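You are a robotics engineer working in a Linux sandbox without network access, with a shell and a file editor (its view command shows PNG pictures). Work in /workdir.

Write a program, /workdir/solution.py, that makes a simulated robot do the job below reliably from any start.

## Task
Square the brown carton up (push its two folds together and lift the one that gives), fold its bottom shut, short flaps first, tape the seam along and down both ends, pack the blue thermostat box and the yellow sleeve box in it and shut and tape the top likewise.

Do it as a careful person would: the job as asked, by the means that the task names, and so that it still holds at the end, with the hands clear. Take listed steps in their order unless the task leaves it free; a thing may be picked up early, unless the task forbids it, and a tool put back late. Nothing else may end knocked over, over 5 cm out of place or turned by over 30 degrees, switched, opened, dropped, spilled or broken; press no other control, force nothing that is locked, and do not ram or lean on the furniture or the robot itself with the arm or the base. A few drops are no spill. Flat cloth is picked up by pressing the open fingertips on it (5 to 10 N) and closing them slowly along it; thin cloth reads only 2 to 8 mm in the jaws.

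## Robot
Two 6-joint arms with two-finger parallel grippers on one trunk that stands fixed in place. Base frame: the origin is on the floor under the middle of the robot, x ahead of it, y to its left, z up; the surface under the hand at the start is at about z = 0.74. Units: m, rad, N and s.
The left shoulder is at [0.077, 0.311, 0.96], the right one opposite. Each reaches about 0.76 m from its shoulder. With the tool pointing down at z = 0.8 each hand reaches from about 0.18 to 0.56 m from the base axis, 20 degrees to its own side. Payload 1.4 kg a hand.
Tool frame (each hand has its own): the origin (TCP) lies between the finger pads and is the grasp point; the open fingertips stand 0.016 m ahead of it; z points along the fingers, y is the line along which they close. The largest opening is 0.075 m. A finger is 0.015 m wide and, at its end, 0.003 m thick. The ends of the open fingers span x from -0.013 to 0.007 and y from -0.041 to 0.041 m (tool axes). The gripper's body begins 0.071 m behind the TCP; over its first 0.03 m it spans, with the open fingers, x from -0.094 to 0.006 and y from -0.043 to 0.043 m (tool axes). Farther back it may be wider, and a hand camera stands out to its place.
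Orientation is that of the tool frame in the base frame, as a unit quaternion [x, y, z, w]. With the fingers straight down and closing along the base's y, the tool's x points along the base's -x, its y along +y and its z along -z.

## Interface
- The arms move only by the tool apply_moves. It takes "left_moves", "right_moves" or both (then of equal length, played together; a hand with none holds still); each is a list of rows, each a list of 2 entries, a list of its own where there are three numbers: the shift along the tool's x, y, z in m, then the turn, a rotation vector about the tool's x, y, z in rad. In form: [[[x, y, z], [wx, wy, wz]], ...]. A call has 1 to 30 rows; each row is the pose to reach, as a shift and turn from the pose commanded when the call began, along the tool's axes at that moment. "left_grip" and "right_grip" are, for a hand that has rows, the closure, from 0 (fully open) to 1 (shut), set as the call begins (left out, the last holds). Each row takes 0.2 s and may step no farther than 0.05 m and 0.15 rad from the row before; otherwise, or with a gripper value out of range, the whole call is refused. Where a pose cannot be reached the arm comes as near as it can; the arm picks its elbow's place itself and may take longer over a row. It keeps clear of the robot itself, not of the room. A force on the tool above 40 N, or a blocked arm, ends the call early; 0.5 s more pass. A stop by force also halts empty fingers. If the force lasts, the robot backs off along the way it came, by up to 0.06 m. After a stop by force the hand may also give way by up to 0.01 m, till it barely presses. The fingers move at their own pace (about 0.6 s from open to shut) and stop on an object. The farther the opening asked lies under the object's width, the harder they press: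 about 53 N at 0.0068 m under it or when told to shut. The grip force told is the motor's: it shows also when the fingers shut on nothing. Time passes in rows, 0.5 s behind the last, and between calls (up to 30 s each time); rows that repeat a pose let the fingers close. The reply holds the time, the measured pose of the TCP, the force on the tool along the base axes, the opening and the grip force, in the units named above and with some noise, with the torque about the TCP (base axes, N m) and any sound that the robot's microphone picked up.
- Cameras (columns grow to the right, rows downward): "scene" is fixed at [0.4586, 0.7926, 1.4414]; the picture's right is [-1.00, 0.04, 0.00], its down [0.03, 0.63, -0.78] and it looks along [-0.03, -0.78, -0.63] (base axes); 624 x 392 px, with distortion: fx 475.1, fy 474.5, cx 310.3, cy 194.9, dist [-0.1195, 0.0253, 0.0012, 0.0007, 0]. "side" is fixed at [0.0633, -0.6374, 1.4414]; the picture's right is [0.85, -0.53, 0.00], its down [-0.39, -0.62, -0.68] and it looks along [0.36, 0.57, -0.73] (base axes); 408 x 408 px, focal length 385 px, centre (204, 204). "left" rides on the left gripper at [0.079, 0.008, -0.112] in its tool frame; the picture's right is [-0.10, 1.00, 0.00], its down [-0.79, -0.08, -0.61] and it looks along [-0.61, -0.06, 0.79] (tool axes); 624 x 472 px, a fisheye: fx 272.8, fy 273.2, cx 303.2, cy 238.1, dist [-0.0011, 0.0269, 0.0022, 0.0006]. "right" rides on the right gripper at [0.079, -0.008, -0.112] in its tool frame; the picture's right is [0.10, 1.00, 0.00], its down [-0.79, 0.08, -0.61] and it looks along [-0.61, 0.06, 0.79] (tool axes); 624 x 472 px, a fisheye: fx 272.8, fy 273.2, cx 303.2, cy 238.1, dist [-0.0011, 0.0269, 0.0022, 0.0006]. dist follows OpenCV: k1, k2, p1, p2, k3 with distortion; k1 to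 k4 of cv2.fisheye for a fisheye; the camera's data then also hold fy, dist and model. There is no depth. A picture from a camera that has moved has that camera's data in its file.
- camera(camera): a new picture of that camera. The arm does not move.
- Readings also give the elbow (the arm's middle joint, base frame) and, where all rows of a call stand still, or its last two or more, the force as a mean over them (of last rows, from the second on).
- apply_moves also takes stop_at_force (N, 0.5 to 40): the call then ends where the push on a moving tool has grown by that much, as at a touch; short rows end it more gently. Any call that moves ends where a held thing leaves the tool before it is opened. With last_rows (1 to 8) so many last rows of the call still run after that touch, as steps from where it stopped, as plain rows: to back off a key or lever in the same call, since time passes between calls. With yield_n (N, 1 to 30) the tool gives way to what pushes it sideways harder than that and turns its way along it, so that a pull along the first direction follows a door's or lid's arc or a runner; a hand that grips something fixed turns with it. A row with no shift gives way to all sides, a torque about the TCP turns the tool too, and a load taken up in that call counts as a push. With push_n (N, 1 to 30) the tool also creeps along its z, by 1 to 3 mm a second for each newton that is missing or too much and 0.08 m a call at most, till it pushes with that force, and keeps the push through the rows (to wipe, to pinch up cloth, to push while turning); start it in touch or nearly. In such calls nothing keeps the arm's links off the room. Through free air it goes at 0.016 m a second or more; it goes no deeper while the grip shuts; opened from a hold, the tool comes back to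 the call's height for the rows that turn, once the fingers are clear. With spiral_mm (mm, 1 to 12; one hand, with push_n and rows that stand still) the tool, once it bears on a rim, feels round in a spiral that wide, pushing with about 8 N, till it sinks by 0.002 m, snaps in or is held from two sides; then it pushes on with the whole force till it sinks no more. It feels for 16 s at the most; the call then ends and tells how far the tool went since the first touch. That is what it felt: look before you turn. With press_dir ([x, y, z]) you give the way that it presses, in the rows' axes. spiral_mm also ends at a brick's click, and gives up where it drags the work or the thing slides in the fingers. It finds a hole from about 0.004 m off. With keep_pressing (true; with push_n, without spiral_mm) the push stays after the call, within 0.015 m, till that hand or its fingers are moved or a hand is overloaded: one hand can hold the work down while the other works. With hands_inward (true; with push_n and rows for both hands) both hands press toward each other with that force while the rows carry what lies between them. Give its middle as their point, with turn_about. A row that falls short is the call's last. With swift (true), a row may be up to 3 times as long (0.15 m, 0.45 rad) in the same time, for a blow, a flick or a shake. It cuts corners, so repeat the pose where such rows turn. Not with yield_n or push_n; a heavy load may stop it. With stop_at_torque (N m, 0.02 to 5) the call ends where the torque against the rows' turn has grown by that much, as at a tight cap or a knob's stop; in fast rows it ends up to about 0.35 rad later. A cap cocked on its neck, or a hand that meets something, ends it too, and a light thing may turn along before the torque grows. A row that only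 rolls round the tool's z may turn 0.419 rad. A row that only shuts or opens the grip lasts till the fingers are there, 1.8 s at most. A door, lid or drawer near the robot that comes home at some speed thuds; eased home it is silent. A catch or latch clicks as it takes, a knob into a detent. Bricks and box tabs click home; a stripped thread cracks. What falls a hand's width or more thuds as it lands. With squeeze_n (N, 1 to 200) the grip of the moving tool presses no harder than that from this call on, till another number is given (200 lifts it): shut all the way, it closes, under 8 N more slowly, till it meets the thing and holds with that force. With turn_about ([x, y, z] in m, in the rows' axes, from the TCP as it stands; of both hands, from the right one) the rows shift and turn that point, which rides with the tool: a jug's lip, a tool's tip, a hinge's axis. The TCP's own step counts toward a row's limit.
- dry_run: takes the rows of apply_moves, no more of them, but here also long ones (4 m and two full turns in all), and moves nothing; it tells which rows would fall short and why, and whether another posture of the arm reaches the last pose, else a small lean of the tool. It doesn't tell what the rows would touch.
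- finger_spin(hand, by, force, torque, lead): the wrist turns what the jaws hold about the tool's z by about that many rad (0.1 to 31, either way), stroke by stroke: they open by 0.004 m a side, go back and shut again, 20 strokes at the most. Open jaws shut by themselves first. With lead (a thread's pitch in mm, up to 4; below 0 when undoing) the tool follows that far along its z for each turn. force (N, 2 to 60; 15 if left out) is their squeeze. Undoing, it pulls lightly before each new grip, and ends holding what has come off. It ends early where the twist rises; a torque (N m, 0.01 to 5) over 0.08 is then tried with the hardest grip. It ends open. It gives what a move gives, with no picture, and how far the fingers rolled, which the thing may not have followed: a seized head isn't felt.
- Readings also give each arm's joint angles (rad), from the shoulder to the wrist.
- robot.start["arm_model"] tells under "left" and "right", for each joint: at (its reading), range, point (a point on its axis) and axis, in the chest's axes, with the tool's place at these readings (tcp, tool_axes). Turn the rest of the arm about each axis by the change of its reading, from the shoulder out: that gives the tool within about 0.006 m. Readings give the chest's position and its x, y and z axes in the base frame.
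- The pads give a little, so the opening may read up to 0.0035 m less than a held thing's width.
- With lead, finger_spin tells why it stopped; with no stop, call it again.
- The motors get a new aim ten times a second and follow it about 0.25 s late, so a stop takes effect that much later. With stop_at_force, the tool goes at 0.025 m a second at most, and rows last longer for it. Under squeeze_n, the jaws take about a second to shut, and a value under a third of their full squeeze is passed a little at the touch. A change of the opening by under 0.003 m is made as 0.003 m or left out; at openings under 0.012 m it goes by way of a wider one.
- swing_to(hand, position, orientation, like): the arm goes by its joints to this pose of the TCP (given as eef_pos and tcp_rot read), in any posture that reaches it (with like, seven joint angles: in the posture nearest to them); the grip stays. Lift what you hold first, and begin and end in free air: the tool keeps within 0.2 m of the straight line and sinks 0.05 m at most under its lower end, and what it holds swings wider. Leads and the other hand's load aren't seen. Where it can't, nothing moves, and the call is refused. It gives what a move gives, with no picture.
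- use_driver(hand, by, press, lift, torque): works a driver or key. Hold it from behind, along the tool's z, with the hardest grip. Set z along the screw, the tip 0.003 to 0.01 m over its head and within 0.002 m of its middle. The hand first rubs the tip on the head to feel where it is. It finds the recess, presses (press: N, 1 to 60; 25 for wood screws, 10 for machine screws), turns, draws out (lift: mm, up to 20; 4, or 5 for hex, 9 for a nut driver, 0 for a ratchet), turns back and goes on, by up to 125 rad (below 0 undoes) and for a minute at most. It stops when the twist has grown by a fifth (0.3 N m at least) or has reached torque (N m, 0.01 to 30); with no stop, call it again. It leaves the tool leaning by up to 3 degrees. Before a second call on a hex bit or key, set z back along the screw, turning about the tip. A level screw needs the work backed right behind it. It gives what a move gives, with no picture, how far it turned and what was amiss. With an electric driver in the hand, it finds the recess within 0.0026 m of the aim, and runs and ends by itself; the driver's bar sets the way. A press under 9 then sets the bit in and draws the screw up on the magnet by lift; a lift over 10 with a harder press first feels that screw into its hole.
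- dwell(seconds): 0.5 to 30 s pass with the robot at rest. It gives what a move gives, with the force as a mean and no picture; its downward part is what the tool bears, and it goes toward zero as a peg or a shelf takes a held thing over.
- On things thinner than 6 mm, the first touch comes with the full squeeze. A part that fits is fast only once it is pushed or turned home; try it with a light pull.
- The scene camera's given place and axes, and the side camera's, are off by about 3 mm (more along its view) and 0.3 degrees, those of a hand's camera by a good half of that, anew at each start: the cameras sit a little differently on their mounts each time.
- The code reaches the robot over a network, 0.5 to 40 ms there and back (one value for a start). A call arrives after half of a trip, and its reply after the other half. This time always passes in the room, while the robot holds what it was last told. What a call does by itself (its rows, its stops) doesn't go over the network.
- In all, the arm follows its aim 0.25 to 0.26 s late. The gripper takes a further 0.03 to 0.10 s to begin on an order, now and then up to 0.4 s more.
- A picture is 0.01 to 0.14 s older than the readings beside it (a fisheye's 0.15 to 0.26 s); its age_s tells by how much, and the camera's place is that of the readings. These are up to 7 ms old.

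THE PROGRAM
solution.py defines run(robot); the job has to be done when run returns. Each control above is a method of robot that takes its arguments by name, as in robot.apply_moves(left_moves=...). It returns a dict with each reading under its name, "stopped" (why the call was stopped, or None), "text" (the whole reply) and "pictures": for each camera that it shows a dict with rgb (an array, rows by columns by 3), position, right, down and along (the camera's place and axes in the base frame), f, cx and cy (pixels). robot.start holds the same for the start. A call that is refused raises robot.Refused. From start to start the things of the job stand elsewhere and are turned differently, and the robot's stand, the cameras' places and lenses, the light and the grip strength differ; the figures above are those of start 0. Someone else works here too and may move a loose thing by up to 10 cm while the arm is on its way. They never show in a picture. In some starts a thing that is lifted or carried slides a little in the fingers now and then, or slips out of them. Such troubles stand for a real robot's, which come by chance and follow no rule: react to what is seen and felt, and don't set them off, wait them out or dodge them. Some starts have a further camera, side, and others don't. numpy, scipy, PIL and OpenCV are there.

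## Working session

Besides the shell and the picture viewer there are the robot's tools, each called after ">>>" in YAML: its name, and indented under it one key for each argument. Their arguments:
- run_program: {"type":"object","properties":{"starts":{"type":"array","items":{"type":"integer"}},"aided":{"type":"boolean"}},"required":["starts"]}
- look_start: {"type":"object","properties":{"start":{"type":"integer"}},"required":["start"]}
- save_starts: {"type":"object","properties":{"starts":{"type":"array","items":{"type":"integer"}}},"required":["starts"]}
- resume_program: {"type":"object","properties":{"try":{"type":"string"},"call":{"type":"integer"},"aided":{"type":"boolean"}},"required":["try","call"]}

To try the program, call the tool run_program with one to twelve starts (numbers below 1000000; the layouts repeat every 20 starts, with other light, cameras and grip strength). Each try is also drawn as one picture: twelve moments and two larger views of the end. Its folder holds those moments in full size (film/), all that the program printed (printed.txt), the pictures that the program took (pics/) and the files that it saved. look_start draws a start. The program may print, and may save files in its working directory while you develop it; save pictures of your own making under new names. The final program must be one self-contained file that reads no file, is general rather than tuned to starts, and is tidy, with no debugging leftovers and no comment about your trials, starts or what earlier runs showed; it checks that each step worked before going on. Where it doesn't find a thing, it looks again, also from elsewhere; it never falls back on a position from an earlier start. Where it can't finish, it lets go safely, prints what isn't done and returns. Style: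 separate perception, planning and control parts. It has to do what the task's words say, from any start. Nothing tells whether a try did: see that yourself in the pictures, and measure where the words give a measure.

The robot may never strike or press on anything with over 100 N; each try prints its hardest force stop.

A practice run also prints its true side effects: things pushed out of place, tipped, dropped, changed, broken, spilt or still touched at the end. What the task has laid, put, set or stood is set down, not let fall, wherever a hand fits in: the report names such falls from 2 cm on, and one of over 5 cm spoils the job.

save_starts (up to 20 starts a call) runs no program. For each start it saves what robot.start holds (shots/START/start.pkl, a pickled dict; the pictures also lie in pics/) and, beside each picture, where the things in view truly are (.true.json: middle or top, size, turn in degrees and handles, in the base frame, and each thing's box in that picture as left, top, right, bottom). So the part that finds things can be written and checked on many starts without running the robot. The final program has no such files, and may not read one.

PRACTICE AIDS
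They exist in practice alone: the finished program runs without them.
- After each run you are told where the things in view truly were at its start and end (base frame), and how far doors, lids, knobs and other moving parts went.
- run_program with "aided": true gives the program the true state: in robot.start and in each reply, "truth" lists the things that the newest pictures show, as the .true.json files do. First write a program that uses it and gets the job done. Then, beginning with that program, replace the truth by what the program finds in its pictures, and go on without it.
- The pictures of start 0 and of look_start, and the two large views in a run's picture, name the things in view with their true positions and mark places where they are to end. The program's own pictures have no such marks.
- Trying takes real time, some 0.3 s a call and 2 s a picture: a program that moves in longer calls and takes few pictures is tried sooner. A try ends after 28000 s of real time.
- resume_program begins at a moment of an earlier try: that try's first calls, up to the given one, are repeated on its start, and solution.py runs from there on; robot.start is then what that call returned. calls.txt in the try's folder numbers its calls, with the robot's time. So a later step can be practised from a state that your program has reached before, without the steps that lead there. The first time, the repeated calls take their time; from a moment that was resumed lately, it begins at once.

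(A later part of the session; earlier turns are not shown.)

>>> run_program:
  starts: [7000,7001,7002,7003,7004,7005,7006,7007,7008,7009]

```text
start 7000: the program ran to its end; ended at 795 s after 402 calls; force stops 0; side effects: none; picture: runs/133_start7000/film.png
truly, at the start (base frame, m): brown carton middle [0.388, -0.127, 0.742], turned -91.0 degrees; blue thermostat box middle [0.464, 0.097, 0.76], turned -64.0 degrees; brown carton inside top [0.344, -0.127, 0.818], turned -91.0 degrees; yellow sleeve box middle [0.576, 0.274, 0.76], turned 14.0 degrees; brown carton left bottom flap middle [0.304, -0.096, 0.748], turned to 0.0 degrees (shut 90.0, open 0.0); brown carton front bottom flap middle [0.3, -0.126, 0.742], turned to 0.0 degrees (shut 90.0, open 0.0); brown carton left wall middle [0.389, -0.097, 0.748], turned to 2.0 degrees (shut 90.0, open 0.0); brown carton back bottom flap middle [0.298, -0.276, 0.751], turned to 0.0 degrees (shut 90.0, open 0.0); brown carton back wall middle [0.387, -0.277, 0.751], turned to 178.0 degrees (shut 90.0, open 0.0); brown carton left top flap middle [0.474, -0.098, 0.748], turned to 0.0 degrees (shut 90.0, open 0.0); brown carton front top flap middle [0.477, -0.128, 0.742], turned to 0.0 degrees (shut 90.0, open 0.0); brown carton back top flap middle [0.476, -0.278, 0.751], turned to 0.0 degrees (shut 90.0, open 0.0)
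truly, at the end (base frame, m): brown carton middle [0.451, -0.057, 0.792], turned -54.0 degrees; red tape gun middle [0.497, -0.589, 0.769], turned 22.0 degrees; brown carton right top flap middle [0.43, -0.158, 0.839], turned to 89.9 degrees (shut 90.0, open 0.0); brown carton back wall middle [0.328, -0.149, 0.792], turned to 90.4 degrees (shut 90.0, open 0.0); brown carton back top flap middle [0.358, -0.126, 0.843], turned to 90.2 degrees (shut 90.0, open 0.0); brown carton right wall middle [0.453, -0.189, 0.792], turned to 89.6 degrees (shut 90.0, open 0.0); brown carton back bottom flap middle [0.358, -0.126, 0.742], turned to 90.0 degrees (shut 90.0, open 0.0); brown carton front top flap middle [0.42, -0.08, 0.843], turned to 90.0 degrees (shut 90.0, open 0.0)
truly, parts that move: brown carton left bottom flap turns from 90 (shut) to 0 (open) degrees: 0 at the start, 0 to 102.6 on the way, 89.7 at the end; brown carton front bottom flap turns from 90 (shut) to 0 (open) degrees: 0 at the start, -1.5 to 90.3 on the way, 90 at the end; brown carton left wall turns from 90 (shut) to 0 (open) degrees: 2 at the start, 2 to 131.7 on the way, 89.6 at the end; brown carton back bottom flap turns from 90 (shut) to 0 (open) degrees: 0 at the start, -24.4 to 90.3 on the way, 90 at the end; brown carton back wall turns from 90 (shut) to 0 (open) degrees: 178 at the start, 48.3 to 178 on the way, 90.4 at the end; brown carton left top flap turns from 90 (shut) to 0 (open) degrees: 0 at the start, 0 to 98 on the way, 89.9 at the end; brown carton front top flap turns from 90 (shut) to 0 (open) degrees: 0 at the start, -23.9 to 90 on the way, 90 at the end; brown carton back top flap turns from 90 (shut) to 0 (open) degrees: 0 at the start, 0 to 90.3 on the way, 90.2 at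 the end

start 7001: the program ran to its end; ended at 797 s after 415 calls; force stops 0; side effects: none; picture: runs/133_start7001/film.png
truly, at the start (base frame, m): brown carton middle [0.388, -0.181, 0.742], turned -112.0 degrees; blue thermostat box middle [0.28, 0.009, 0.76], turned 9.0 degrees; brown carton inside top [0.347, -0.165, 0.818], turned -112.0 degrees; yellow sleeve box middle [0.542, 0.053, 0.76], turned -23.0 degrees; brown carton back wall middle [0.333, -0.32, 0.751], turned to 178.0 degrees (shut 90.0, open 0.0); brown carton back bottom flap middle [0.25, -0.288, 0.751], turned to 0.0 degrees (shut 90.0, open 0.0); brown carton left wall middle [0.399, -0.153, 0.748], turned to 2.0 degrees (shut 90.0, open 0.0); brown carton front bottom flap middle [0.306, -0.148, 0.742], turned to 0.0 degrees (shut 90.0, open 0.0); brown carton left bottom flap middle [0.32, -0.122, 0.748], turned to 0.0 degrees (shut 90.0, open 0.0); brown carton right wall middle [0.322, -0.349, 0.744], turned to 2.0 degrees (shut 90.0, open 0.0); brown carton back top flap middle [0.415, -0.353, 0.751], turned to 0.0 degrees (shut 90.0, open 0.0); brown carton right bottom flap middle [0.243, -0.317, 0.744], turned to -0.0 degrees (shut 90.0, open 0.0); brown carton front top flap middle [0.471, -0.214, 0.742], turned to 0.0 degrees (shut 90.0, open 0.0); brown carton left top flap middle [0.478, -0.184, 0.748], turned to 0.0 degrees (shut 90.0, open 0.0); leaflet middle [0.713, -0.307, 0.873], turned -95.0 degrees
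truly, at the end (base frame, m): brown carton middle [0.449, -0.061, 0.792], turned -57.0 degrees; red tape gun middle [0.431, -0.621, 0.769], turned -1.0 degrees; brown carton right top flap middle [0.422, -0.161, 0.839], turned to 90.0 degrees (shut 90.0, open 0.0); brown carton right wall middle [0.443, -0.193, 0.792], turned to 89.6 degrees (shut 90.0, open 0.0); brown carton back wall middle [0.321, -0.146, 0.792], turned to 90.4 degrees (shut 90.0, open 0.0); brown carton back top flap middle [0.353, -0.125, 0.843], turned to 90.3 degrees (shut 90.0, open 0.0); brown carton back bottom flap middle [0.353, -0.125, 0.742], turned to 90.0 degrees (shut 90.0, open 0.0); brown carton front top flap middle [0.417, -0.082, 0.843], turned to 90.3 degrees (shut 90.0, open 0.0)
truly, parts that move: brown carton back wall turns from 90 (shut) to 0 (open) degrees: 178 at the start, 49 to 178 on the way, 90.4 at the end; brown carton back bottom flap turns from 90 (shut) to 0 (open) degrees: 0 at the start, -22.2 to 90 on the way, 90 at the end; brown carton left wall turns from 90 (shut) to 0 (open) degrees: 2 at the start, 2 to 131 on the way, 89.6 at the end; brown carton front bottom flap turns from 90 (shut) to 0 (open) degrees: 0 at the start, -1.5 to 90 on the way, 90 at the end; brown carton left bottom flap turns from 90 (shut) to 0 (open) degrees: 0 at the start, 0 to 99.2 on the way, 89.7 at the end; brown carton right wall turns from 90 (shut) to 0 (open) degrees: 2 at the start, 2 to 131 on the way, 89.6 at the end; brown carton back top flap turns from 90 (shut) to 0 (open) degrees: 0 at the start, 0 to 90.3 on the way, 90.3 at the end; brown carton right bottom flap turns from 90 (shut) to 0 (open) degrees: -0 at the start, -0 to 95.3 on the way, 89.7 at the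 end

start 7002: the program ran to its end; ended at 790 s after 395 calls; force stops 0; side effects: none; picture: runs/133_start7002/film.png
truly, at the start (base frame, m): brown carton middle [0.476, -0.274, 0.742], turned -94.0 degrees; blue thermostat box middle [0.399, -0.067, 0.76], turned 34.0 degrees; brown carton inside top [0.432, -0.271, 0.818], turned -94.0 degrees; yellow sleeve box middle [0.58, 0.017, 0.76], turned 80.0 degrees; brown carton left bottom flap middle [0.393, -0.239, 0.748], turned to 0.0 degrees (shut 90.0, open 0.0); brown carton front bottom flap middle [0.387, -0.268, 0.742], turned to 0.0 degrees (shut 90.0, open 0.0); brown carton back bottom flap middle [0.378, -0.418, 0.751], turned to 0.0 degrees (shut 90.0, open 0.0); brown carton left wall middle [0.478, -0.244, 0.748], turned to 2.0 degrees (shut 90.0, open 0.0); brown carton back wall middle [0.466, -0.424, 0.751], turned to 178.0 degrees (shut 90.0, open 0.0); brown carton left top flap middle [0.563, -0.249, 0.748], turned to 0.0 degrees (shut 90.0, open 0.0); brown carton front top flap middle [0.565, -0.28, 0.742], turned to 0.0 degrees (shut 90.0, open 0.0); brown carton back top flap middle [0.555, -0.429, 0.751], turned to 0.0 degrees (shut 90.0, open 0.0)
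truly, at the end (base frame, m): brown carton middle [0.457, -0.079, 0.792], turned -57.0 degrees; brown carton right top flap middle [0.43, -0.179, 0.839], turned to 90.0 degrees (shut 90.0, open 0.0); brown carton back top flap middle [0.36, -0.143, 0.843], turned to 90.3 degrees (shut 90.0, open 0.0); brown carton back wall middle [0.328, -0.164, 0.792], turned to 90.4 degrees (shut 90.0, open 0.0); brown carton right wall middle [0.451, -0.211, 0.792], turned to 89.6 degrees (shut 90.0, open 0.0); red tape gun middle [0.487, -0.682, 0.769], turned 14.0 degrees; brown carton back bottom flap middle [0.36, -0.143, 0.742], turned to 90.0 degrees (shut 90.0, open 0.0); brown carton front top flap middle [0.425, -0.1, 0.843], turned to 90.3 degrees (shut 90.0, open 0.0); brown carton left top flap middle [0.355, -0.064, 0.839], turned to 90.0 degrees (shut 90.0, open 0.0)
truly, parts that move: brown carton left bottom flap turns from 90 (shut) to 0 (open) degrees: 0 at the start, 0 to 104.4 on the way, 89.7 at the end; brown carton front bottom flap turns from 90 (shut) to 0 (open) degrees: 0 at the start, -1.5 to 90.2 on the way, 90 at the end; brown carton back bottom flap turns from 90 (shut) to 0 (open) degrees: 0 at the start, -23.4 to 90.3 on the way, 90 at the end; brown carton left wall turns from 90 (shut) to 0 (open) degrees: 2 at the start, 2 to 132.2 on the way, 89.6 at the end; brown carton back wall turns from 90 (shut) to 0 (open) degrees: 178 at the start, 47.8 to 178 on the way, 90.4 at the end; brown carton left top flap turns from 90 (shut) to 0 (open) degrees: 0 at the start, 0 to 98.1 on the way, 90 at the end; brown carton front top flap turns from 90 (shut) to 0 (open) degrees: 0 at the start, -13.4 to 90.3 on the way, 90.3 at the end; brown carton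 back top flap turns from 90 (shut) to 0 (open) degrees: 0 at the start, 0 to 90.3 on the way, 90.3 at the end

start 7003: the program ran to its end; ended at 783 s after 405 calls; force stops 0; side effects: none; picture: runs/133_start7003/film.png
truly, at the start (base frame, m): brown carton middle [0.402, -0.27, 0.742], turned -87.0 degrees; blue thermostat box middle [0.558, -0.058, 0.76], turned -14.0 degrees; brown carton inside top [0.358, -0.273, 0.818], turned -87.0 degrees; yellow sleeve box middle [0.393, -0.032, 0.76], turned 112.0 degrees; brown carton back bottom flap middle [0.322, -0.425, 0.751], turned to 0.0 degrees (shut 90.0, open 0.0); brown carton back wall middle [0.411, -0.42, 0.751], turned to 178.0 degrees (shut 90.0, open 0.0); brown carton front bottom flap middle [0.314, -0.275, 0.742], turned to 0.0 degrees (shut 90.0, open 0.0); brown carton left bottom flap middle [0.316, -0.245, 0.748], turned to 0.0 degrees (shut 90.0, open 0.0); brown carton left wall middle [0.401, -0.24, 0.748], turned to 2.0 degrees (shut 90.0, open 0.0); brown carton back top flap middle [0.5, -0.415, 0.751], turned to 0.0 degrees (shut 90.0, open 0.0); brown carton front top flap middle [0.491, -0.265, 0.742], turned to 0.0 degrees (shut 90.0, open 0.0); brown carton left top flap middle [0.486, -0.235, 0.748], turned to 0.0 degrees (shut 90.0, open 0.0); red tape gun middle [0.501, -0.716, 0.769], turned -1.0 degrees
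truly, at the end (base frame, m): brown carton middle [0.448, -0.056, 0.792], turned -54.0 degrees; brown carton right top flap middle [0.426, -0.157, 0.839], turned to 90.0 degrees (shut 90.0, open 0.0); brown carton back wall middle [0.324, -0.147, 0.792], turned to 90.4 degrees (shut 90.0, open 0.0); brown carton back top flap middle [0.355, -0.125, 0.843], turned to 90.3 degrees (shut 90.0, open 0.0); brown carton right wall middle [0.449, -0.188, 0.792], turned to 89.6 degrees (shut 90.0, open 0.0); red tape gun middle [0.501, -0.715, 0.769], turned 0.0 degrees; brown carton back bottom flap middle [0.355, -0.125, 0.742], turned to 90.0 degrees (shut 90.0, open 0.0); brown carton front top flap middle [0.417, -0.079, 0.843], turned to 90.3 degrees (shut 90.0, open 0.0)
truly, parts that move: brown carton back bottom flap turns from 90 (shut) to 0 (open) degrees: 0 at the start, -24.1 to 90.3 on the way, 90 at the end; brown carton back wall turns from 90 (shut) to 0 (open) degrees: 178 at the start, 48.8 to 178 on the way, 90.4 at the end; brown carton front bottom flap turns from 90 (shut) to 0 (open) degrees: 0 at the start, -1.5 to 90.3 on the way, 90 at the end; brown carton left bottom flap turns from 90 (shut) to 0 (open) degrees: 0 at the start, 0 to 103 on the way, 89.7 at the end; brown carton left wall turns from 90 (shut) to 0 (open) degrees: 2 at the start, 2 to 131.2 on the way, 89.6 at the end; brown carton back top flap turns from 90 (shut) to 0 (open) degrees: 0 at the start, 0 to 90.3 on the way, 90.3 at the end; brown carton front top flap turns from 90 (shut) to 0 (open) degrees: 0 at the start, -24.3 to 90.3 on the way, 90.3 at the end; brown carton left top flap turns from 90 (shut) to 0 (open) degrees: 0 at the start, 0 to 98 on the way, 90 at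 the end

start 7004: the program ran to its end; ended at 785 s after 405 calls; force stops 0; side effects: none; picture: runs/133_start7004/film.png
truly, at the start (base frame, m): brown carton middle [0.314, -0.172, 0.742], turned -84.0 degrees; blue thermostat box middle [0.305, 0.028, 0.76], turned -161.0 degrees; brown carton inside top [0.27, -0.177, 0.818], turned -84.0 degrees; yellow sleeve box middle [0.371, 0.174, 0.76], turned 172.0 degrees; brown carton back wall middle [0.33, -0.321, 0.751], turned to 178.0 degrees (shut 90.0, open 0.0); brown carton left wall middle [0.311, -0.142, 0.748], turned to 2.0 degrees (shut 90.0, open 0.0); brown carton back bottom flap middle [0.241, -0.33, 0.751], turned to 0.0 degrees (shut 90.0, open 0.0); brown carton front bottom flap middle [0.226, -0.181, 0.742], turned to 0.0 degrees (shut 90.0, open 0.0); brown carton back top flap middle [0.418, -0.312, 0.751], turned to 0.0 degrees (shut 90.0, open 0.0); brown carton left bottom flap middle [0.227, -0.151, 0.748], turned to 0.0 degrees (shut 90.0, open 0.0); brown carton front top flap middle [0.403, -0.163, 0.742], turned to 0.0 degrees (shut 90.0, open 0.0); brown carton left top flap middle [0.396, -0.133, 0.748], turned to 0.0 degrees (shut 90.0, open 0.0); leaflet middle [0.586, -0.114, 0.873], turned -89.0 degrees; red tape gun middle [0.371, -0.587, 0.769], turned -12.0 degrees
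truly, at the end (base frame, m): brown carton middle [0.421, -0.099, 0.792], turned -55.0 degrees; red tape gun middle [0.367, -0.587, 0.769], turned -12.0 degrees; brown carton right top flap middle [0.397, -0.199, 0.839], turned to 89.7 degrees (shut 90.0, open 0.0); brown carton back top flap middle [0.326, -0.165, 0.843], turned to 90.0 degrees (shut 90.0, open 0.0); brown carton right wall middle [0.418, -0.231, 0.792], turned to 89.6 degrees (shut 90.0, open 0.0); brown carton back wall middle [0.295, -0.186, 0.792], turned to 90.4 degrees (shut 90.0, open 0.0); brown carton front top flap middle [0.389, -0.12, 0.843], turned to 90.1 degrees (shut 90.0, open 0.0); brown carton left top flap middle [0.319, -0.086, 0.839], turned to 89.7 degrees (shut 90.0, open 0.0)
truly, parts that move: brown carton back wall turns from 90 (shut) to 0 (open) degrees: 178 at the start, 49.8 to 178 on the way, 90.4 at the end; brown carton left wall turns from 90 (shut) to 0 (open) degrees: 2 at the start, 2 to 130.2 on the way, 89.6 at the end; brown carton back bottom flap turns from 90 (shut) to 0 (open) degrees: 0 at the start, -39.5 to 90.3 on the way, 90 at the end; brown carton front bottom flap turns from 90 (shut) to 0 (open) degrees: 0 at the start, -1.5 to 90.3 on the way, 90 at the end; brown carton back top flap turns from 90 (shut) to 0 (open) degrees: 0 at the start, -0.2 to 90.1 on the way, 90 at the end; brown carton left bottom flap turns from 90 (shut) to 0 (open) degrees: 0 at the start, 0 to 97 on the way, 89.7 at the end; brown carton front top flap turns from 90 (shut) to 0 (open) degrees: 0 at the start, -18 to 90.1 on the way, 90.1 at the end; brown carton left top flap turns from 90 (shut) to 0 (open) degrees: 0 at the start, -0.9 to 97.4 on the way, 89.7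 at the end

start 7005: the program ran to its end; ended at 790 s after 411 calls; force stops 0; side effects: none; picture: runs/133_start7005/film.png
truly, at the start (base frame, m): brown carton middle [0.305, -0.254, 0.742], turned -86.0 degrees; blue thermostat box middle [0.45, -0.064, 0.76], turned 109.0 degrees; brown carton inside top [0.261, -0.257, 0.818], turned -86.0 degrees; yellow sleeve box middle [0.444, 0.124, 0.76], turned 3.0 degrees; brown carton left wall middle [0.303, -0.224, 0.748], turned to 2.0 degrees (shut 90.0, open 0.0); brown carton left bottom flap middle [0.218, -0.23, 0.748], turned to 0.0 degrees (shut 90.0, open 0.0); brown carton left top flap middle [0.388, -0.217, 0.748], turned to 0.0 degrees (shut 90.0, open 0.0); brown carton front bottom flap middle [0.217, -0.26, 0.742], turned to 0.0 degrees (shut 90.0, open 0.0); brown carton front top flap middle [0.394, -0.247, 0.742], turned to 0.0 degrees (shut 90.0, open 0.0); brown carton back wall middle [0.316, -0.403, 0.751], turned to 178.0 degrees (shut 90.0, open 0.0); brown carton back bottom flap middle [0.228, -0.41, 0.751], turned to 0.0 degrees (shut 90.0, open 0.0); brown carton back top flap middle [0.405, -0.397, 0.751], turned to 0.0 degrees (shut 90.0, open 0.0); brown carton right wall middle [0.318, -0.433, 0.744], turned to 2.0 degrees (shut 90.0, open 0.0); brown carton right bottom flap middle [0.234, -0.439, 0.744], turned to -0.0 degrees (shut 90.0, open 0.0); leaflet middle [0.653, -0.277, 0.873], turned -96.0 degrees; red tape gun middle [0.374, -0.629, 0.769], turned 21.0 degrees
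truly, at the end (base frame, m): brown carton middle [0.444, -0.063, 0.792], turned -54.0 degrees; red tape gun middle [0.368, -0.633, 0.769], turned 21.0 degrees; brown carton right top flap middle [0.421, -0.164, 0.839], turned to 90.0 degrees (shut 90.0, open 0.0); brown carton back wall middle [0.319, -0.153, 0.792], turned to 90.4 degrees (shut 90.0, open 0.0); brown carton back top flap middle [0.35, -0.13, 0.843], turned to 90.3 degrees (shut 90.0, open 0.0); brown carton right wall middle [0.443, -0.195, 0.792], turned to 89.6 degrees (shut 90.0, open 0.0); brown carton back bottom flap middle [0.35, -0.13, 0.742], turned to 90.0 degrees (shut 90.0, open 0.0); brown carton front top flap middle [0.413, -0.085, 0.843], turned to 90.3 degrees (shut 90.0, open 0.0)
truly, parts that move: brown carton left wall turns from 90 (shut) to 0 (open) degrees: 2 at the start, 2 to 130.9 on the way, 89.6 at the end; brown carton left bottom flap turns from 90 (shut) to 0 (open) degrees: 0 at the start, 0 to 101.4 on the way, 89.7 at the end; brown carton left top flap turns from 90 (shut) to 0 (open) degrees: 0 at the start, 0 to 98.1 on the way, 90 at the end; brown carton front bottom flap turns from 90 (shut) to 0 (open) degrees: 0 at the start, -1.5 to 90.3 on the way, 90 at the end; brown carton front top flap turns from 90 (shut) to 0 (open) degrees: 0 at the start, -18.6 to 90.3 on the way, 90.3 at the end; brown carton back wall turns from 90 (shut) to 0 (open) degrees: 178 at the start, 49.1 to 178 on the way, 90.4 at the end; brown carton back bottom flap turns from 90 (shut) to 0 (open) degrees: 0 at the start, -21.1 to 90.3 on the way, 90 at the end; brown carton back top flap turns from 90 (shut) to 0 (open) degrees: 0 at the start, 0 to 90.3 on the way, 90.3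 at the end
Trying again: the tape does not stick all along.

start 7006: the program ran to its end; ended at 807 s after 423 calls; force stops 0; side effects: none; picture: runs/133_start7006/film.png
truly, at the start (base frame, m): brown carton middle [0.445, -0.155, 0.742], turned -90.0 degrees; blue thermostat box middle [0.519, 0.013, 0.76], turned -16.0 degrees; brown carton inside top [0.4, -0.155, 0.818], turned -90.0 degrees; yellow sleeve box middle [0.487, 0.176, 0.76], turned 1.0 degrees; brown carton left bottom flap middle [0.36, -0.125, 0.748], turned to 0.0 degrees (shut 90.0, open 0.0); brown carton front bottom flap middle [0.356, -0.155, 0.742], turned to 0.0 degrees (shut 90.0, open 0.0); brown carton back bottom flap middle [0.356, -0.305, 0.751], turned to 0.0 degrees (shut 90.0, open 0.0); brown carton left wall middle [0.445, -0.125, 0.748], turned to 2.0 degrees (shut 90.0, open 0.0); brown carton back wall middle [0.445, -0.305, 0.751], turned to 178.0 degrees (shut 90.0, open 0.0); brown carton left top flap middle [0.53, -0.125, 0.748], turned to 0.0 degrees (shut 90.0, open 0.0); brown carton front top flap middle [0.534, -0.155, 0.742], turned to 0.0 degrees (shut 90.0, open 0.0); brown carton back top flap middle [0.534, -0.305, 0.751], turned to 0.0 degrees (shut 90.0, open 0.0)
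truly, at the end (base frame, m): brown carton middle [0.45, -0.06, 0.792], turned -58.0 degrees; red tape gun middle [0.48, -0.594, 0.769], turned 9.0 degrees; brown carton right top flap middle [0.422, -0.16, 0.839], turned to 90.0 degrees (shut 90.0, open 0.0); brown carton right wall middle [0.443, -0.192, 0.792], turned to 89.6 degrees (shut 90.0, open 0.0); brown carton back wall middle [0.321, -0.144, 0.792], turned to 90.4 degrees (shut 90.0, open 0.0); brown carton back top flap middle [0.353, -0.123, 0.843], turned to 90.3 degrees (shut 90.0, open 0.0); brown carton back bottom flap middle [0.353, -0.123, 0.742], turned to 90.0 degrees (shut 90.0, open 0.0); brown carton front top flap middle [0.418, -0.081, 0.843], turned to 90.3 degrees (shut 90.0, open 0.0)
truly, parts that move: brown carton left bottom flap turns from 90 (shut) to 0 (open) degrees: 0 at the start, 0 to 102.4 on the way, 89.7 at the end; brown carton front bottom flap turns from 90 (shut) to 0 (open) degrees: 0 at the start, 0 to 90.3 on the way, 90 at the end; brown carton back bottom flap turns from 90 (shut) to 0 (open) degrees: 0 at the start, -23.3 to 90.3 on the way, 90 at the end; brown carton left wall turns from 90 (shut) to 0 (open) degrees: 2 at the start, 2 to 132.2 on the way, 89.6 at the end; brown carton back wall turns from 90 (shut) to 0 (open) degrees: 178 at the start, 47.8 to 178 on the way, 90.4 at the end; brown carton left top flap turns from 90 (shut) to 0 (open) degrees: 0 at the start, 0 to 98 on the way, 90 at the end; brown carton front top flap turns from 90 (shut) to 0 (open) degrees: 0 at the start, -19.2 to 90.3 on the way, 90.3 at the end; brown carton back top flap turns from 90 (shut) to 0 (open) degrees: 0 at the start, 0 to 90.3 on the way, 90.3 at the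 end

start 7007: the program ran to its end; ended at 878 s after 463 calls; force stops 0; side effects: none; picture: runs/133_start7007/film.png
truly, at the start (base frame, m): brown carton middle [0.381, -0.248, 0.742], turned -60.0 degrees; blue thermostat box middle [0.63, -0.067, 0.76], turned -34.0 degrees; brown carton inside top [0.342, -0.271, 0.818], turned -60.0 degrees; yellow sleeve box middle [0.441, -0.027, 0.76], turned 6.0 degrees; brown carton left bottom flap middle [0.292, -0.265, 0.748], turned to 0.0 degrees (shut 90.0, open 0.0); brown carton front bottom flap middle [0.304, -0.293, 0.742], turned to 0.0 degrees (shut 90.0, open 0.0); brown carton left wall middle [0.365, -0.222, 0.748], turned to 2.0 degrees (shut 90.0, open 0.0); brown carton back bottom flap middle [0.379, -0.423, 0.751], turned to 0.0 degrees (shut 90.0, open 0.0); brown carton left top flap middle [0.439, -0.18, 0.748], turned to 0.0 degrees (shut 90.0, open 0.0); brown carton front top flap middle [0.457, -0.204, 0.742], turned to 0.0 degrees (shut 90.0, open 0.0); brown carton back wall middle [0.456, -0.378, 0.751], turned to 178.0 degrees (shut 90.0, open 0.0); brown carton right bottom flap middle [0.397, -0.447, 0.744], turned to -0.0 degrees (shut 90.0, open 0.0); brown carton right wall middle [0.471, -0.404, 0.744], turned to 2.0 degrees (shut 90.0, open 0.0); brown carton back top flap middle [0.533, -0.334, 0.751], turned to 0.0 degrees (shut 90.0, open 0.0)
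truly, at the end (base frame, m): brown carton middle [0.443, -0.065, 0.792], turned -58.0 degrees; brown carton right top flap middle [0.415, -0.164, 0.839], turned to 89.9 degrees (shut 90.0, open 0.0); brown carton right wall middle [0.435, -0.196, 0.792], turned to 89.6 degrees (shut 90.0, open 0.0); brown carton back top flap middle [0.346, -0.127, 0.843], turned to 90.2 degrees (shut 90.0, open 0.0); brown carton back wall middle [0.313, -0.148, 0.792], turned to 90.4 degrees (shut 90.0, open 0.0); red tape gun middle [0.512, -0.669, 0.769], turned 19.0 degrees; brown carton back bottom flap middle [0.346, -0.127, 0.742], turned to 90.0 degrees (shut 90.0, open 0.0); brown carton front top flap middle [0.41, -0.085, 0.843], turned to 90.2 degrees (shut 90.0, open 0.0)
truly, parts that move: brown carton left bottom flap turns from 90 (shut) to 0 (open) degrees: 0 at the start, 0 to 104 on the way, 89.7 at the end; brown carton front bottom flap turns from 90 (shut) to 0 (open) degrees: 0 at the start, -1.5 to 90.3 on the way, 90 at the end; brown carton left wall turns from 90 (shut) to 0 (open) degrees: 2 at the start, 2 to 132.4 on the way, 89.6 at the end; brown carton back bottom flap turns from 90 (shut) to 0 (open) degrees: 0 at the start, -23.3 to 90.3 on the way, 90 at the end; brown carton left top flap turns from 90 (shut) to 0 (open) degrees: 0 at the start, 0 to 98.1 on the way, 89.9 at the end; brown carton front top flap turns from 90 (shut) to 0 (open) degrees: 0 at the start, -21.3 to 90.2 on the way, 90.2 at the end; brown carton back wall turns from 90 (shut) to 0 (open) degrees: 178 at the start, 47.6 to 178 on the way, 90.4 at the end; brown carton right bottom flap turns from 90 (shut) to 0 (open) degrees: -0 at the start, -0 to 100.1 on the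 way, 89.7 at the end
Trying again: the tape does not stick all along.

start 7008: the program ran to its end; ended at 887 s after 460 calls; force stops 0; side effects: none; picture: runs/133_start7008/film.png
truly, at the start (base frame, m): brown carton middle [0.483, -0.261, 0.742], turned -85.0 degrees; blue thermostat box middle [0.458, -0.029, 0.76], turned -123.0 degrees; brown carton inside top [0.438, -0.265, 0.818], turned -85.0 degrees; yellow sleeve box middle [0.642, -0.093, 0.76], turned -179.0 degrees; brown carton back bottom flap middle [0.406, -0.418, 0.751], turned to 0.0 degrees (shut 90.0, open 0.0); brown carton front bottom flap middle [0.394, -0.268, 0.742], turned to 0.0 degrees (shut 90.0, open 0.0); brown carton left bottom flap middle [0.396, -0.238, 0.748], turned to 0.0 degrees (shut 90.0, open 0.0); brown carton back wall middle [0.495, -0.411, 0.751], turned to 178.0 degrees (shut 90.0, open 0.0); brown carton left wall middle [0.48, -0.231, 0.748], turned to 2.0 degrees (shut 90.0, open 0.0); brown carton back top flap middle [0.583, -0.404, 0.751], turned to 0.0 degrees (shut 90.0, open 0.0); brown carton front top flap middle [0.571, -0.254, 0.742], turned to 0.0 degrees (shut 90.0, open 0.0); brown carton left top flap middle [0.565, -0.225, 0.748], turned to 0.0 degrees (shut 90.0, open 0.0); red tape gun middle [0.532, -0.645, 0.769], turned -11.0 degrees
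truly, at the end (base frame, m): brown carton middle [0.451, -0.06, 0.792], turned -54.0 degrees; brown carton right top flap middle [0.429, -0.161, 0.839], turned to 89.9 degrees (shut 90.0, open 0.0); brown carton back wall middle [0.327, -0.151, 0.792], turned to 90.5 degrees (shut 90.0, open 0.0); brown carton back top flap middle [0.358, -0.129, 0.843], turned to 90.2 degrees (shut 90.0, open 0.0); brown carton right wall middle [0.452, -0.192, 0.792], turned to 89.5 degrees (shut 90.0, open 0.0); red tape gun middle [0.531, -0.648, 0.769], turned -10.0 degrees; brown carton back bottom flap middle [0.358, -0.129, 0.742], turned to 90.0 degrees (shut 90.0, open 0.0); brown carton front top flap middle [0.42, -0.083, 0.843], turned to 90.2 degrees (shut 90.0, open 0.0)
truly, parts that move: brown carton back bottom flap turns from 90 (shut) to 0 (open) degrees: 0 at the start, -24.3 to 90.3 on the way, 90 at the end; brown carton front bottom flap turns from 90 (shut) to 0 (open) degrees: 0 at the start, 0 to 90.3 on the way, 90 at the end; brown carton left bottom flap turns from 90 (shut) to 0 (open) degrees: 0 at the start, 0 to 100.7 on the way, 89.7 at the end; brown carton back wall turns from 90 (shut) to 0 (open) degrees: 178 at the start, 48.1 to 178 on the way, 90.5 at the end; brown carton left wall turns from 90 (shut) to 0 (open) degrees: 2 at the start, 2 to 131.9 on the way, 89.5 at the end; brown carton back top flap turns from 90 (shut) to 0 (open) degrees: 0 at the start, 0 to 90.3 on the way, 90.2 at the end; brown carton front top flap turns from 90 (shut) to 0 (open) degrees: 0 at the start, -19.7 to 90.2 on the way, 90.2 at the end; brown carton left top flap turns from 90 (shut) to 0 (open) degrees: 0 at the start, 0 to 98.1 on the way, 89.9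 at the end
Trying again: a move stopped: stopped in row 4 (left hand): the held thing left the tool; the commanded pose is now the measured one.

start 7009: the program ran to its end; ended at 832 s after 436 calls; force stops 0; side effects: none; picture: runs/133_start7009/film.png
truly, at the start (base frame, m): brown carton middle [0.445, -0.155, 0.742], turned -90.0 degrees; blue thermostat box middle [0.429, 0.009, 0.76], turned -180.0 degrees; brown carton inside top [0.4, -0.155, 0.818], turned -90.0 degrees; yellow sleeve box middle [0.477, 0.167, 0.76], turned 83.0 degrees; brown carton back bottom flap middle [0.356, -0.305, 0.751], turned to 0.0 degrees (shut 90.0, open 0.0); red tape gun middle [0.484, -0.591, 0.769], turned 10.0 degrees; brown carton back wall middle [0.445, -0.305, 0.751], turned to 178.0 degrees (shut 90.0, open 0.0); brown carton back top flap middle [0.534, -0.305, 0.751], turned to 0.0 degrees (shut 90.0, open 0.0); brown carton front bottom flap middle [0.356, -0.155, 0.742], turned to 0.0 degrees (shut 90.0, open 0.0)
truly, at the end (base frame, m): brown carton middle [0.451, -0.079, 0.792], turned -59.0 degrees; red tape gun middle [0.48, -0.593, 0.769], turned 10.0 degrees; brown carton right top flap middle [0.421, -0.179, 0.839], turned to 90.0 degrees (shut 90.0, open 0.0); brown carton right wall middle [0.441, -0.211, 0.792], turned to 89.2 degrees (shut 90.0, open 0.0); brown carton back top flap middle [0.353, -0.141, 0.843], turned to 90.3 degrees (shut 90.0, open 0.0); brown carton back wall middle [0.321, -0.161, 0.792], turned to 90.8 degrees (shut 90.0, open 0.0); brown carton back bottom flap middle [0.353, -0.141, 0.742], turned to 90.0 degrees (shut 90.0, open 0.0); brown carton front top flap middle [0.418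, -0.099, 0.843], turned to 90.3 degrees (shut 90.0, open 0.0); brown carton left top flap middle [0.35, -0.061, 0.839], turned to 90.0 degrees (shut 90.0, open 0.0)
truly, parts that move: brown carton back bottom flap turns from 90 (shut) to 0 (open) degrees: 0 at the start, -23.2 to 90.3 on the way, 90 at the end; brown carton back wall turns from 90 (shut) to 0 (open) degrees: 178 at the start, 48.2 to 178 on the way, 90.8 at the end; brown carton back top flap turns from 90 (shut) to 0 (open) degrees: 0 at the start, -0.4 to 90.3 on the way, 90.3 at the end; brown carton front bottom flap turns from 90 (shut) to 0 (open) degrees: 0 at the start, -1.5 to 90.3 on the way, 90 at the end; brown carton left wall turns from 90 (shut) to 0 (open) degrees: 2 at the start, 2 to 131.8 on the way, 89.2 at the end; brown carton left bottom flap turns from 90 (shut) to 0 (open) degrees: 0 at the start, 0 to 103 on the way, 89.7 at the end; brown carton front top flap turns from 90 (shut) to 0 (open) degrees: 0 at the start, -25.2 to 90.3 on the way, 90.3 at the end; brown carton left top flap turns from 90 (shut) to 0 (open) degrees: 0 at the start, 0 to 98 on the way, 90 at the end
Trying again: a move stopped: stopped in row 6 (right hand): the held thing left the tool; the commanded pose is now the measured one.
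```

```bash
cd /workdir && dev/tp 133_start700{5,7,0,1,2}; cp v/a.png v/b.png; dev/tp 133_start700{3,4,6,8,9}
```

```text
/workdir/runs/133_start7005 [253, 259, 273, 279, 431, 437]
/workdir/runs/133_start7007 [289, 295, 309, 315, 466, 472]
/workdir/runs/133_start7000 [266, 423]
/workdir/runs/133_start7001 [269, 422]
/workdir/runs/133_start7002 [267, 420]
/workdir/runs/133_start7003 [262, 415]
/workdir/runs/133_start7004 [263, 416]
/workdir/runs/133_start7006 [272, 425, 431]
/workdir/runs/133_start7008 [303, 470]
/workdir/runs/133_start7009 [294, 447]
```

View /workdir/v/b.png

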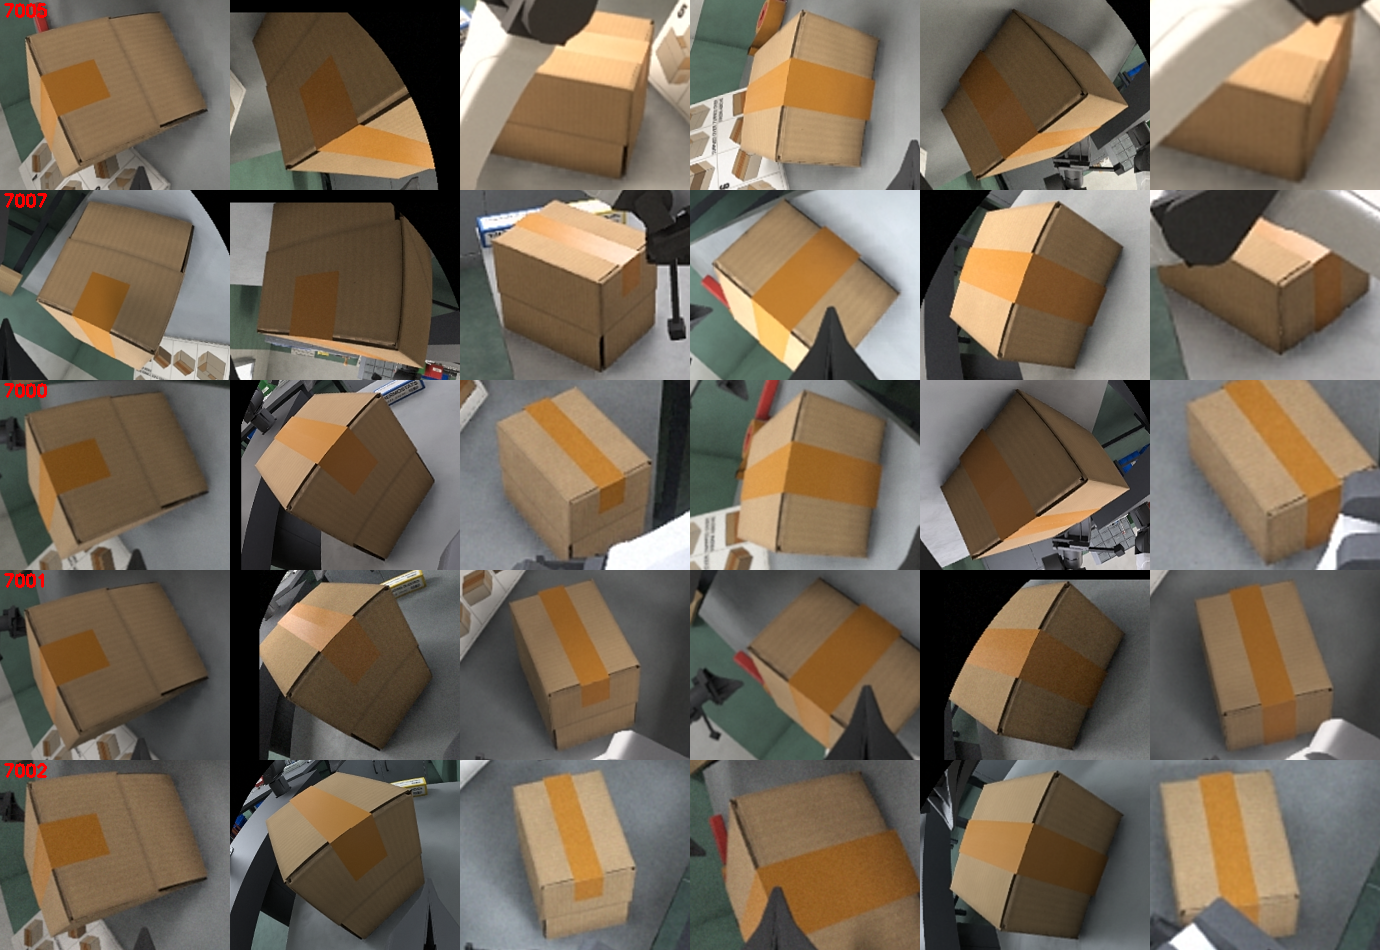

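View /workdir/v/a.png

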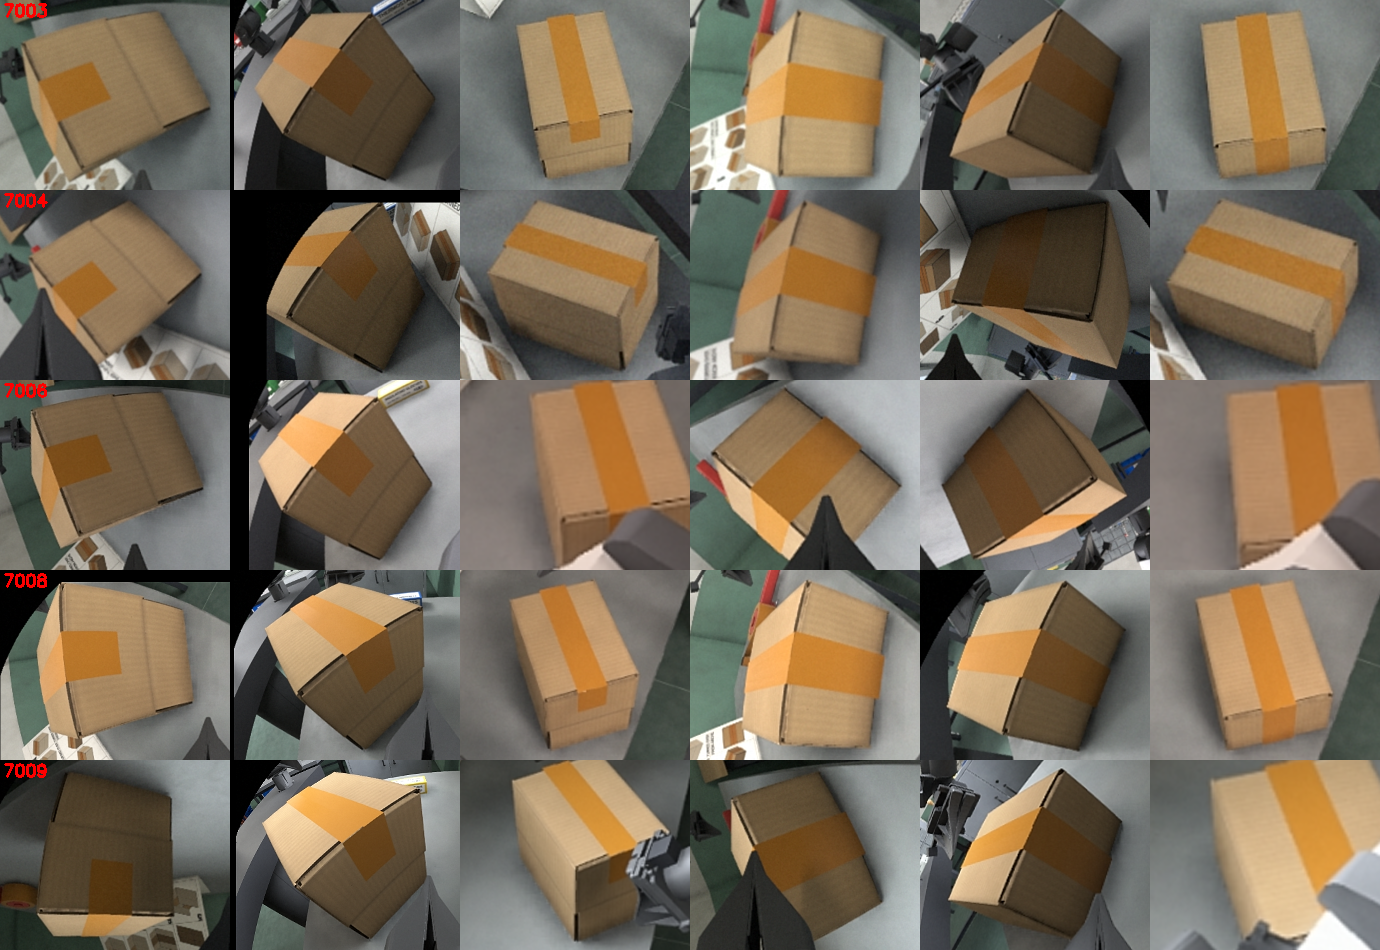

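```bash
cd /workdir && python3 - <<'EOF'
import glob,cv2,numpy as np,os
rows=[]
for r,ks in (('133_start7005',(259,260,279,280)),('133_start7007',(295,296,315,316))):
    ims=[]
    for k in ks:
        f=glob.glob(f'runs/{r}/pics/{k}_*.png')[0]; im=cv2.resize(cv2.imread(f),(390,295)); cv2.putText(im,os.path.basename(f),(3,16),0,.5,(0,0,255),2); ims.append(im)
    rows.append(np.hstack(ims))
cv2.imwrite('v/a.png',np.vstack(rows))
EOF
sed -n '/^class Picture/,/def project/p' src/c_see.py; sed -n '/^def viewpoints/,/^def spread_out/p' src/d_plan.py; cp v/a.png v/b.png; dev/tp $(cd runs; ls -d 12[78]_start*) | sed 's/.*start//' | tr '\n' ' '
```

```text
class Picture:
    """A picture with its lens, the camera's pose and how well that is known (m, degrees).

    'spheres' (centres, radii) and 'screens' (blocks) are what may stand in the way of the view.
    """

    def __init__(self, name, data, camera, doubt, spheres):
        self.name, self.camera, self.doubt = name, camera, doubt
        self.spheres, self.screens = spheres, []
        self.data = data #dev
        self.fisheye = data.get("model") == "fisheye"
        self.focal = np.array([data["f"], data.get("fy") or data["f"]], float)
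        self.middle = np.array([data["cx"], data["cy"]], float)
        self.dist = np.zeros(5) if data.get("dist") is None else np.array(data["dist"], float)
        self.rgb = smooth(np.asarray(data["rgb"], np.float32), 0.6)
        rows, columns = np.indices(self.rgb.shape[:2])
        self.usable = np.ones(rows.shape, np.float32)
        if self.fisheye:
            self.usable[np.hypot(columns - self.middle[0], rows - self.middle[1]) > 305] = 0
        self.maps = {}
        self._balance()

    def _balance(self):
        """Colour as warmth (red over blue) and greenness, both nought for the picture's greys."""
        r, g, b = np.log(np.moveaxis(self.rgb, -1, 0) + 4)
        warm, green = r - b, g - (r + b) / 2
        self.light = self.rgb.max(axis=-1)
        grey = (np.abs(warm) < 0.25) & (np.abs(green) < 0.06) & (np.abs(self.light - 140) < 100)
        if grey.sum() > 2000:
            warm, green = warm - np.median(warm[grey]), green - np.median(green[grey])
        self.warm, self.green = warm, green

    def hide(self, points, border=5):
        """Marks the outline round these points as not to be used."""
        outline = cv2.convexHull(self.project(points).round().astype(np.int32))
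        cv2.fillConvexPoly(self.usable, outline, 0)
        cv2.polylines(self.usable, [outline], True, 0, 2 * border)

    def hide_gripper(self, tool, opening):
        self.hide(tool @ HOUSING_HULL)
        for side in (1, -1):
            self.hide(tool @ ((FINGER_HULL + Y * opening / 2) * [1, side, 1]))

    def project(self, points, camera=None):
def viewpoints(room, mount, target, near=0.2, far=0.42, steepness=35, aside=0.4):
    """Clear postures in which the hand's camera has the target in view, above its fingers.
    Returns their joint angles and the camera's places."""
    low, high = [-1.2, -0.6, 0.7, -1.2, 0.35, -1.85], [1.3, 1.5, 2.4, 1.35, 2.8, 1.85]
    q = np.random.default_rng(0).uniform(low, high, (70000, 6))
    tcp, tool = room.arm.links(q)[3]
    places = tcp + tool @ mount.p
    distance = np.linalg.norm(target - places, axis=1)
    sight = np.einsum("nij,ni->nj", tool @ mount.R, unit(target - places))
    good = ((distance > near) & (distance < far) & (sight[:, 2] > 0)
            & (places[:, 2] - target[2] > distance * sin(steepness))
            & (np.abs(sight[:, 0]) < aside) & (np.abs(sight[:, 1] + 0.3) < 0.17))
    q, places = q[good], places[good]
    clear = (room.gap(q) > 0.045) & np.isinf(cast(target, places - target, [SHELF]))
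    if not clear.any():
        raise Trouble(f"the {room.arm.hand} hand finds no place to look from")
    return q[clear], places[clear]


def spread_out(postures, start, count):
5000 [286, 439] 5001 [262, 418] 5002 [271, 424] 5003 [263, 416] 5004 [263, 269, 418, 425] 5005 [266, 419] 5006 [262, 415, 421] 5007 [279, 432] 5008 [277, 472] 5009 [261, 414] 5010 [275, 428] 5011 [264, 419] 5012 [268, 422] 5013 [271, 424] 5014 [260, 433] 5015 [263, 269, 278, 284, 336, 342, 494, 500] 5016 [251, 258, 270, 276, 288, 294, 306, 312, 324, 330, 342, 348, 360, 366, 380, 386] 5017 [290, 296, 459, 465] 5018 [313, 463] 5019 [266, 423] Traceback (most recent call last):
  File "<stdin>", line 6, in <module>
IndexError: list index out of range
```

View /workdir/v/b.png

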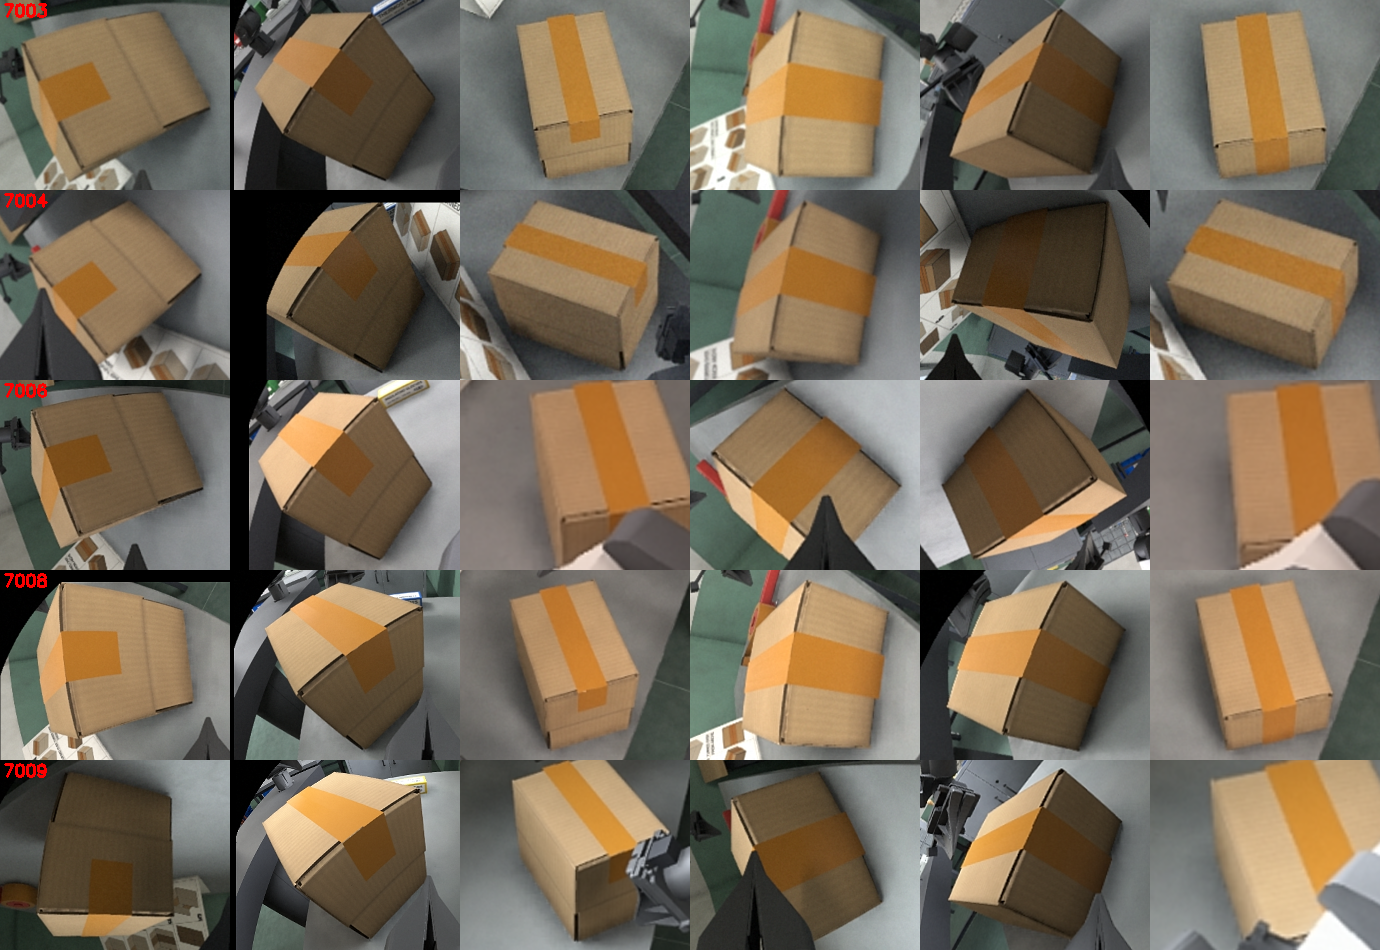

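```bash
cd /workdir && python3 - <<'EOF'
import glob,cv2,numpy as np,os
rows=[]
for r,ks in (('133_start7005',(259,279)),('133_start7007',(295,315)),('128_start5015',(269,284))):
    P=sorted((int(os.path.basename(f).split('_')[0]),f) for f in glob.glob(f'runs/{r}/pics/*.png')); ims=[]
    for k in ks:
        for _,f in [p for p in P if p[0]>=k][:2]:
            im=cv2.resize(cv2.imread(f),(390,295)); cv2.putText(im,r[-4:]+' '+os.path.basename(f),(3,16),0,.5,(0,0,255),2); ims.append(im)
    rows.append(np.hstack(ims))
cv2.imwrite('v/a.png',np.vstack(rows))
EOF
```

```text
(no output)
```

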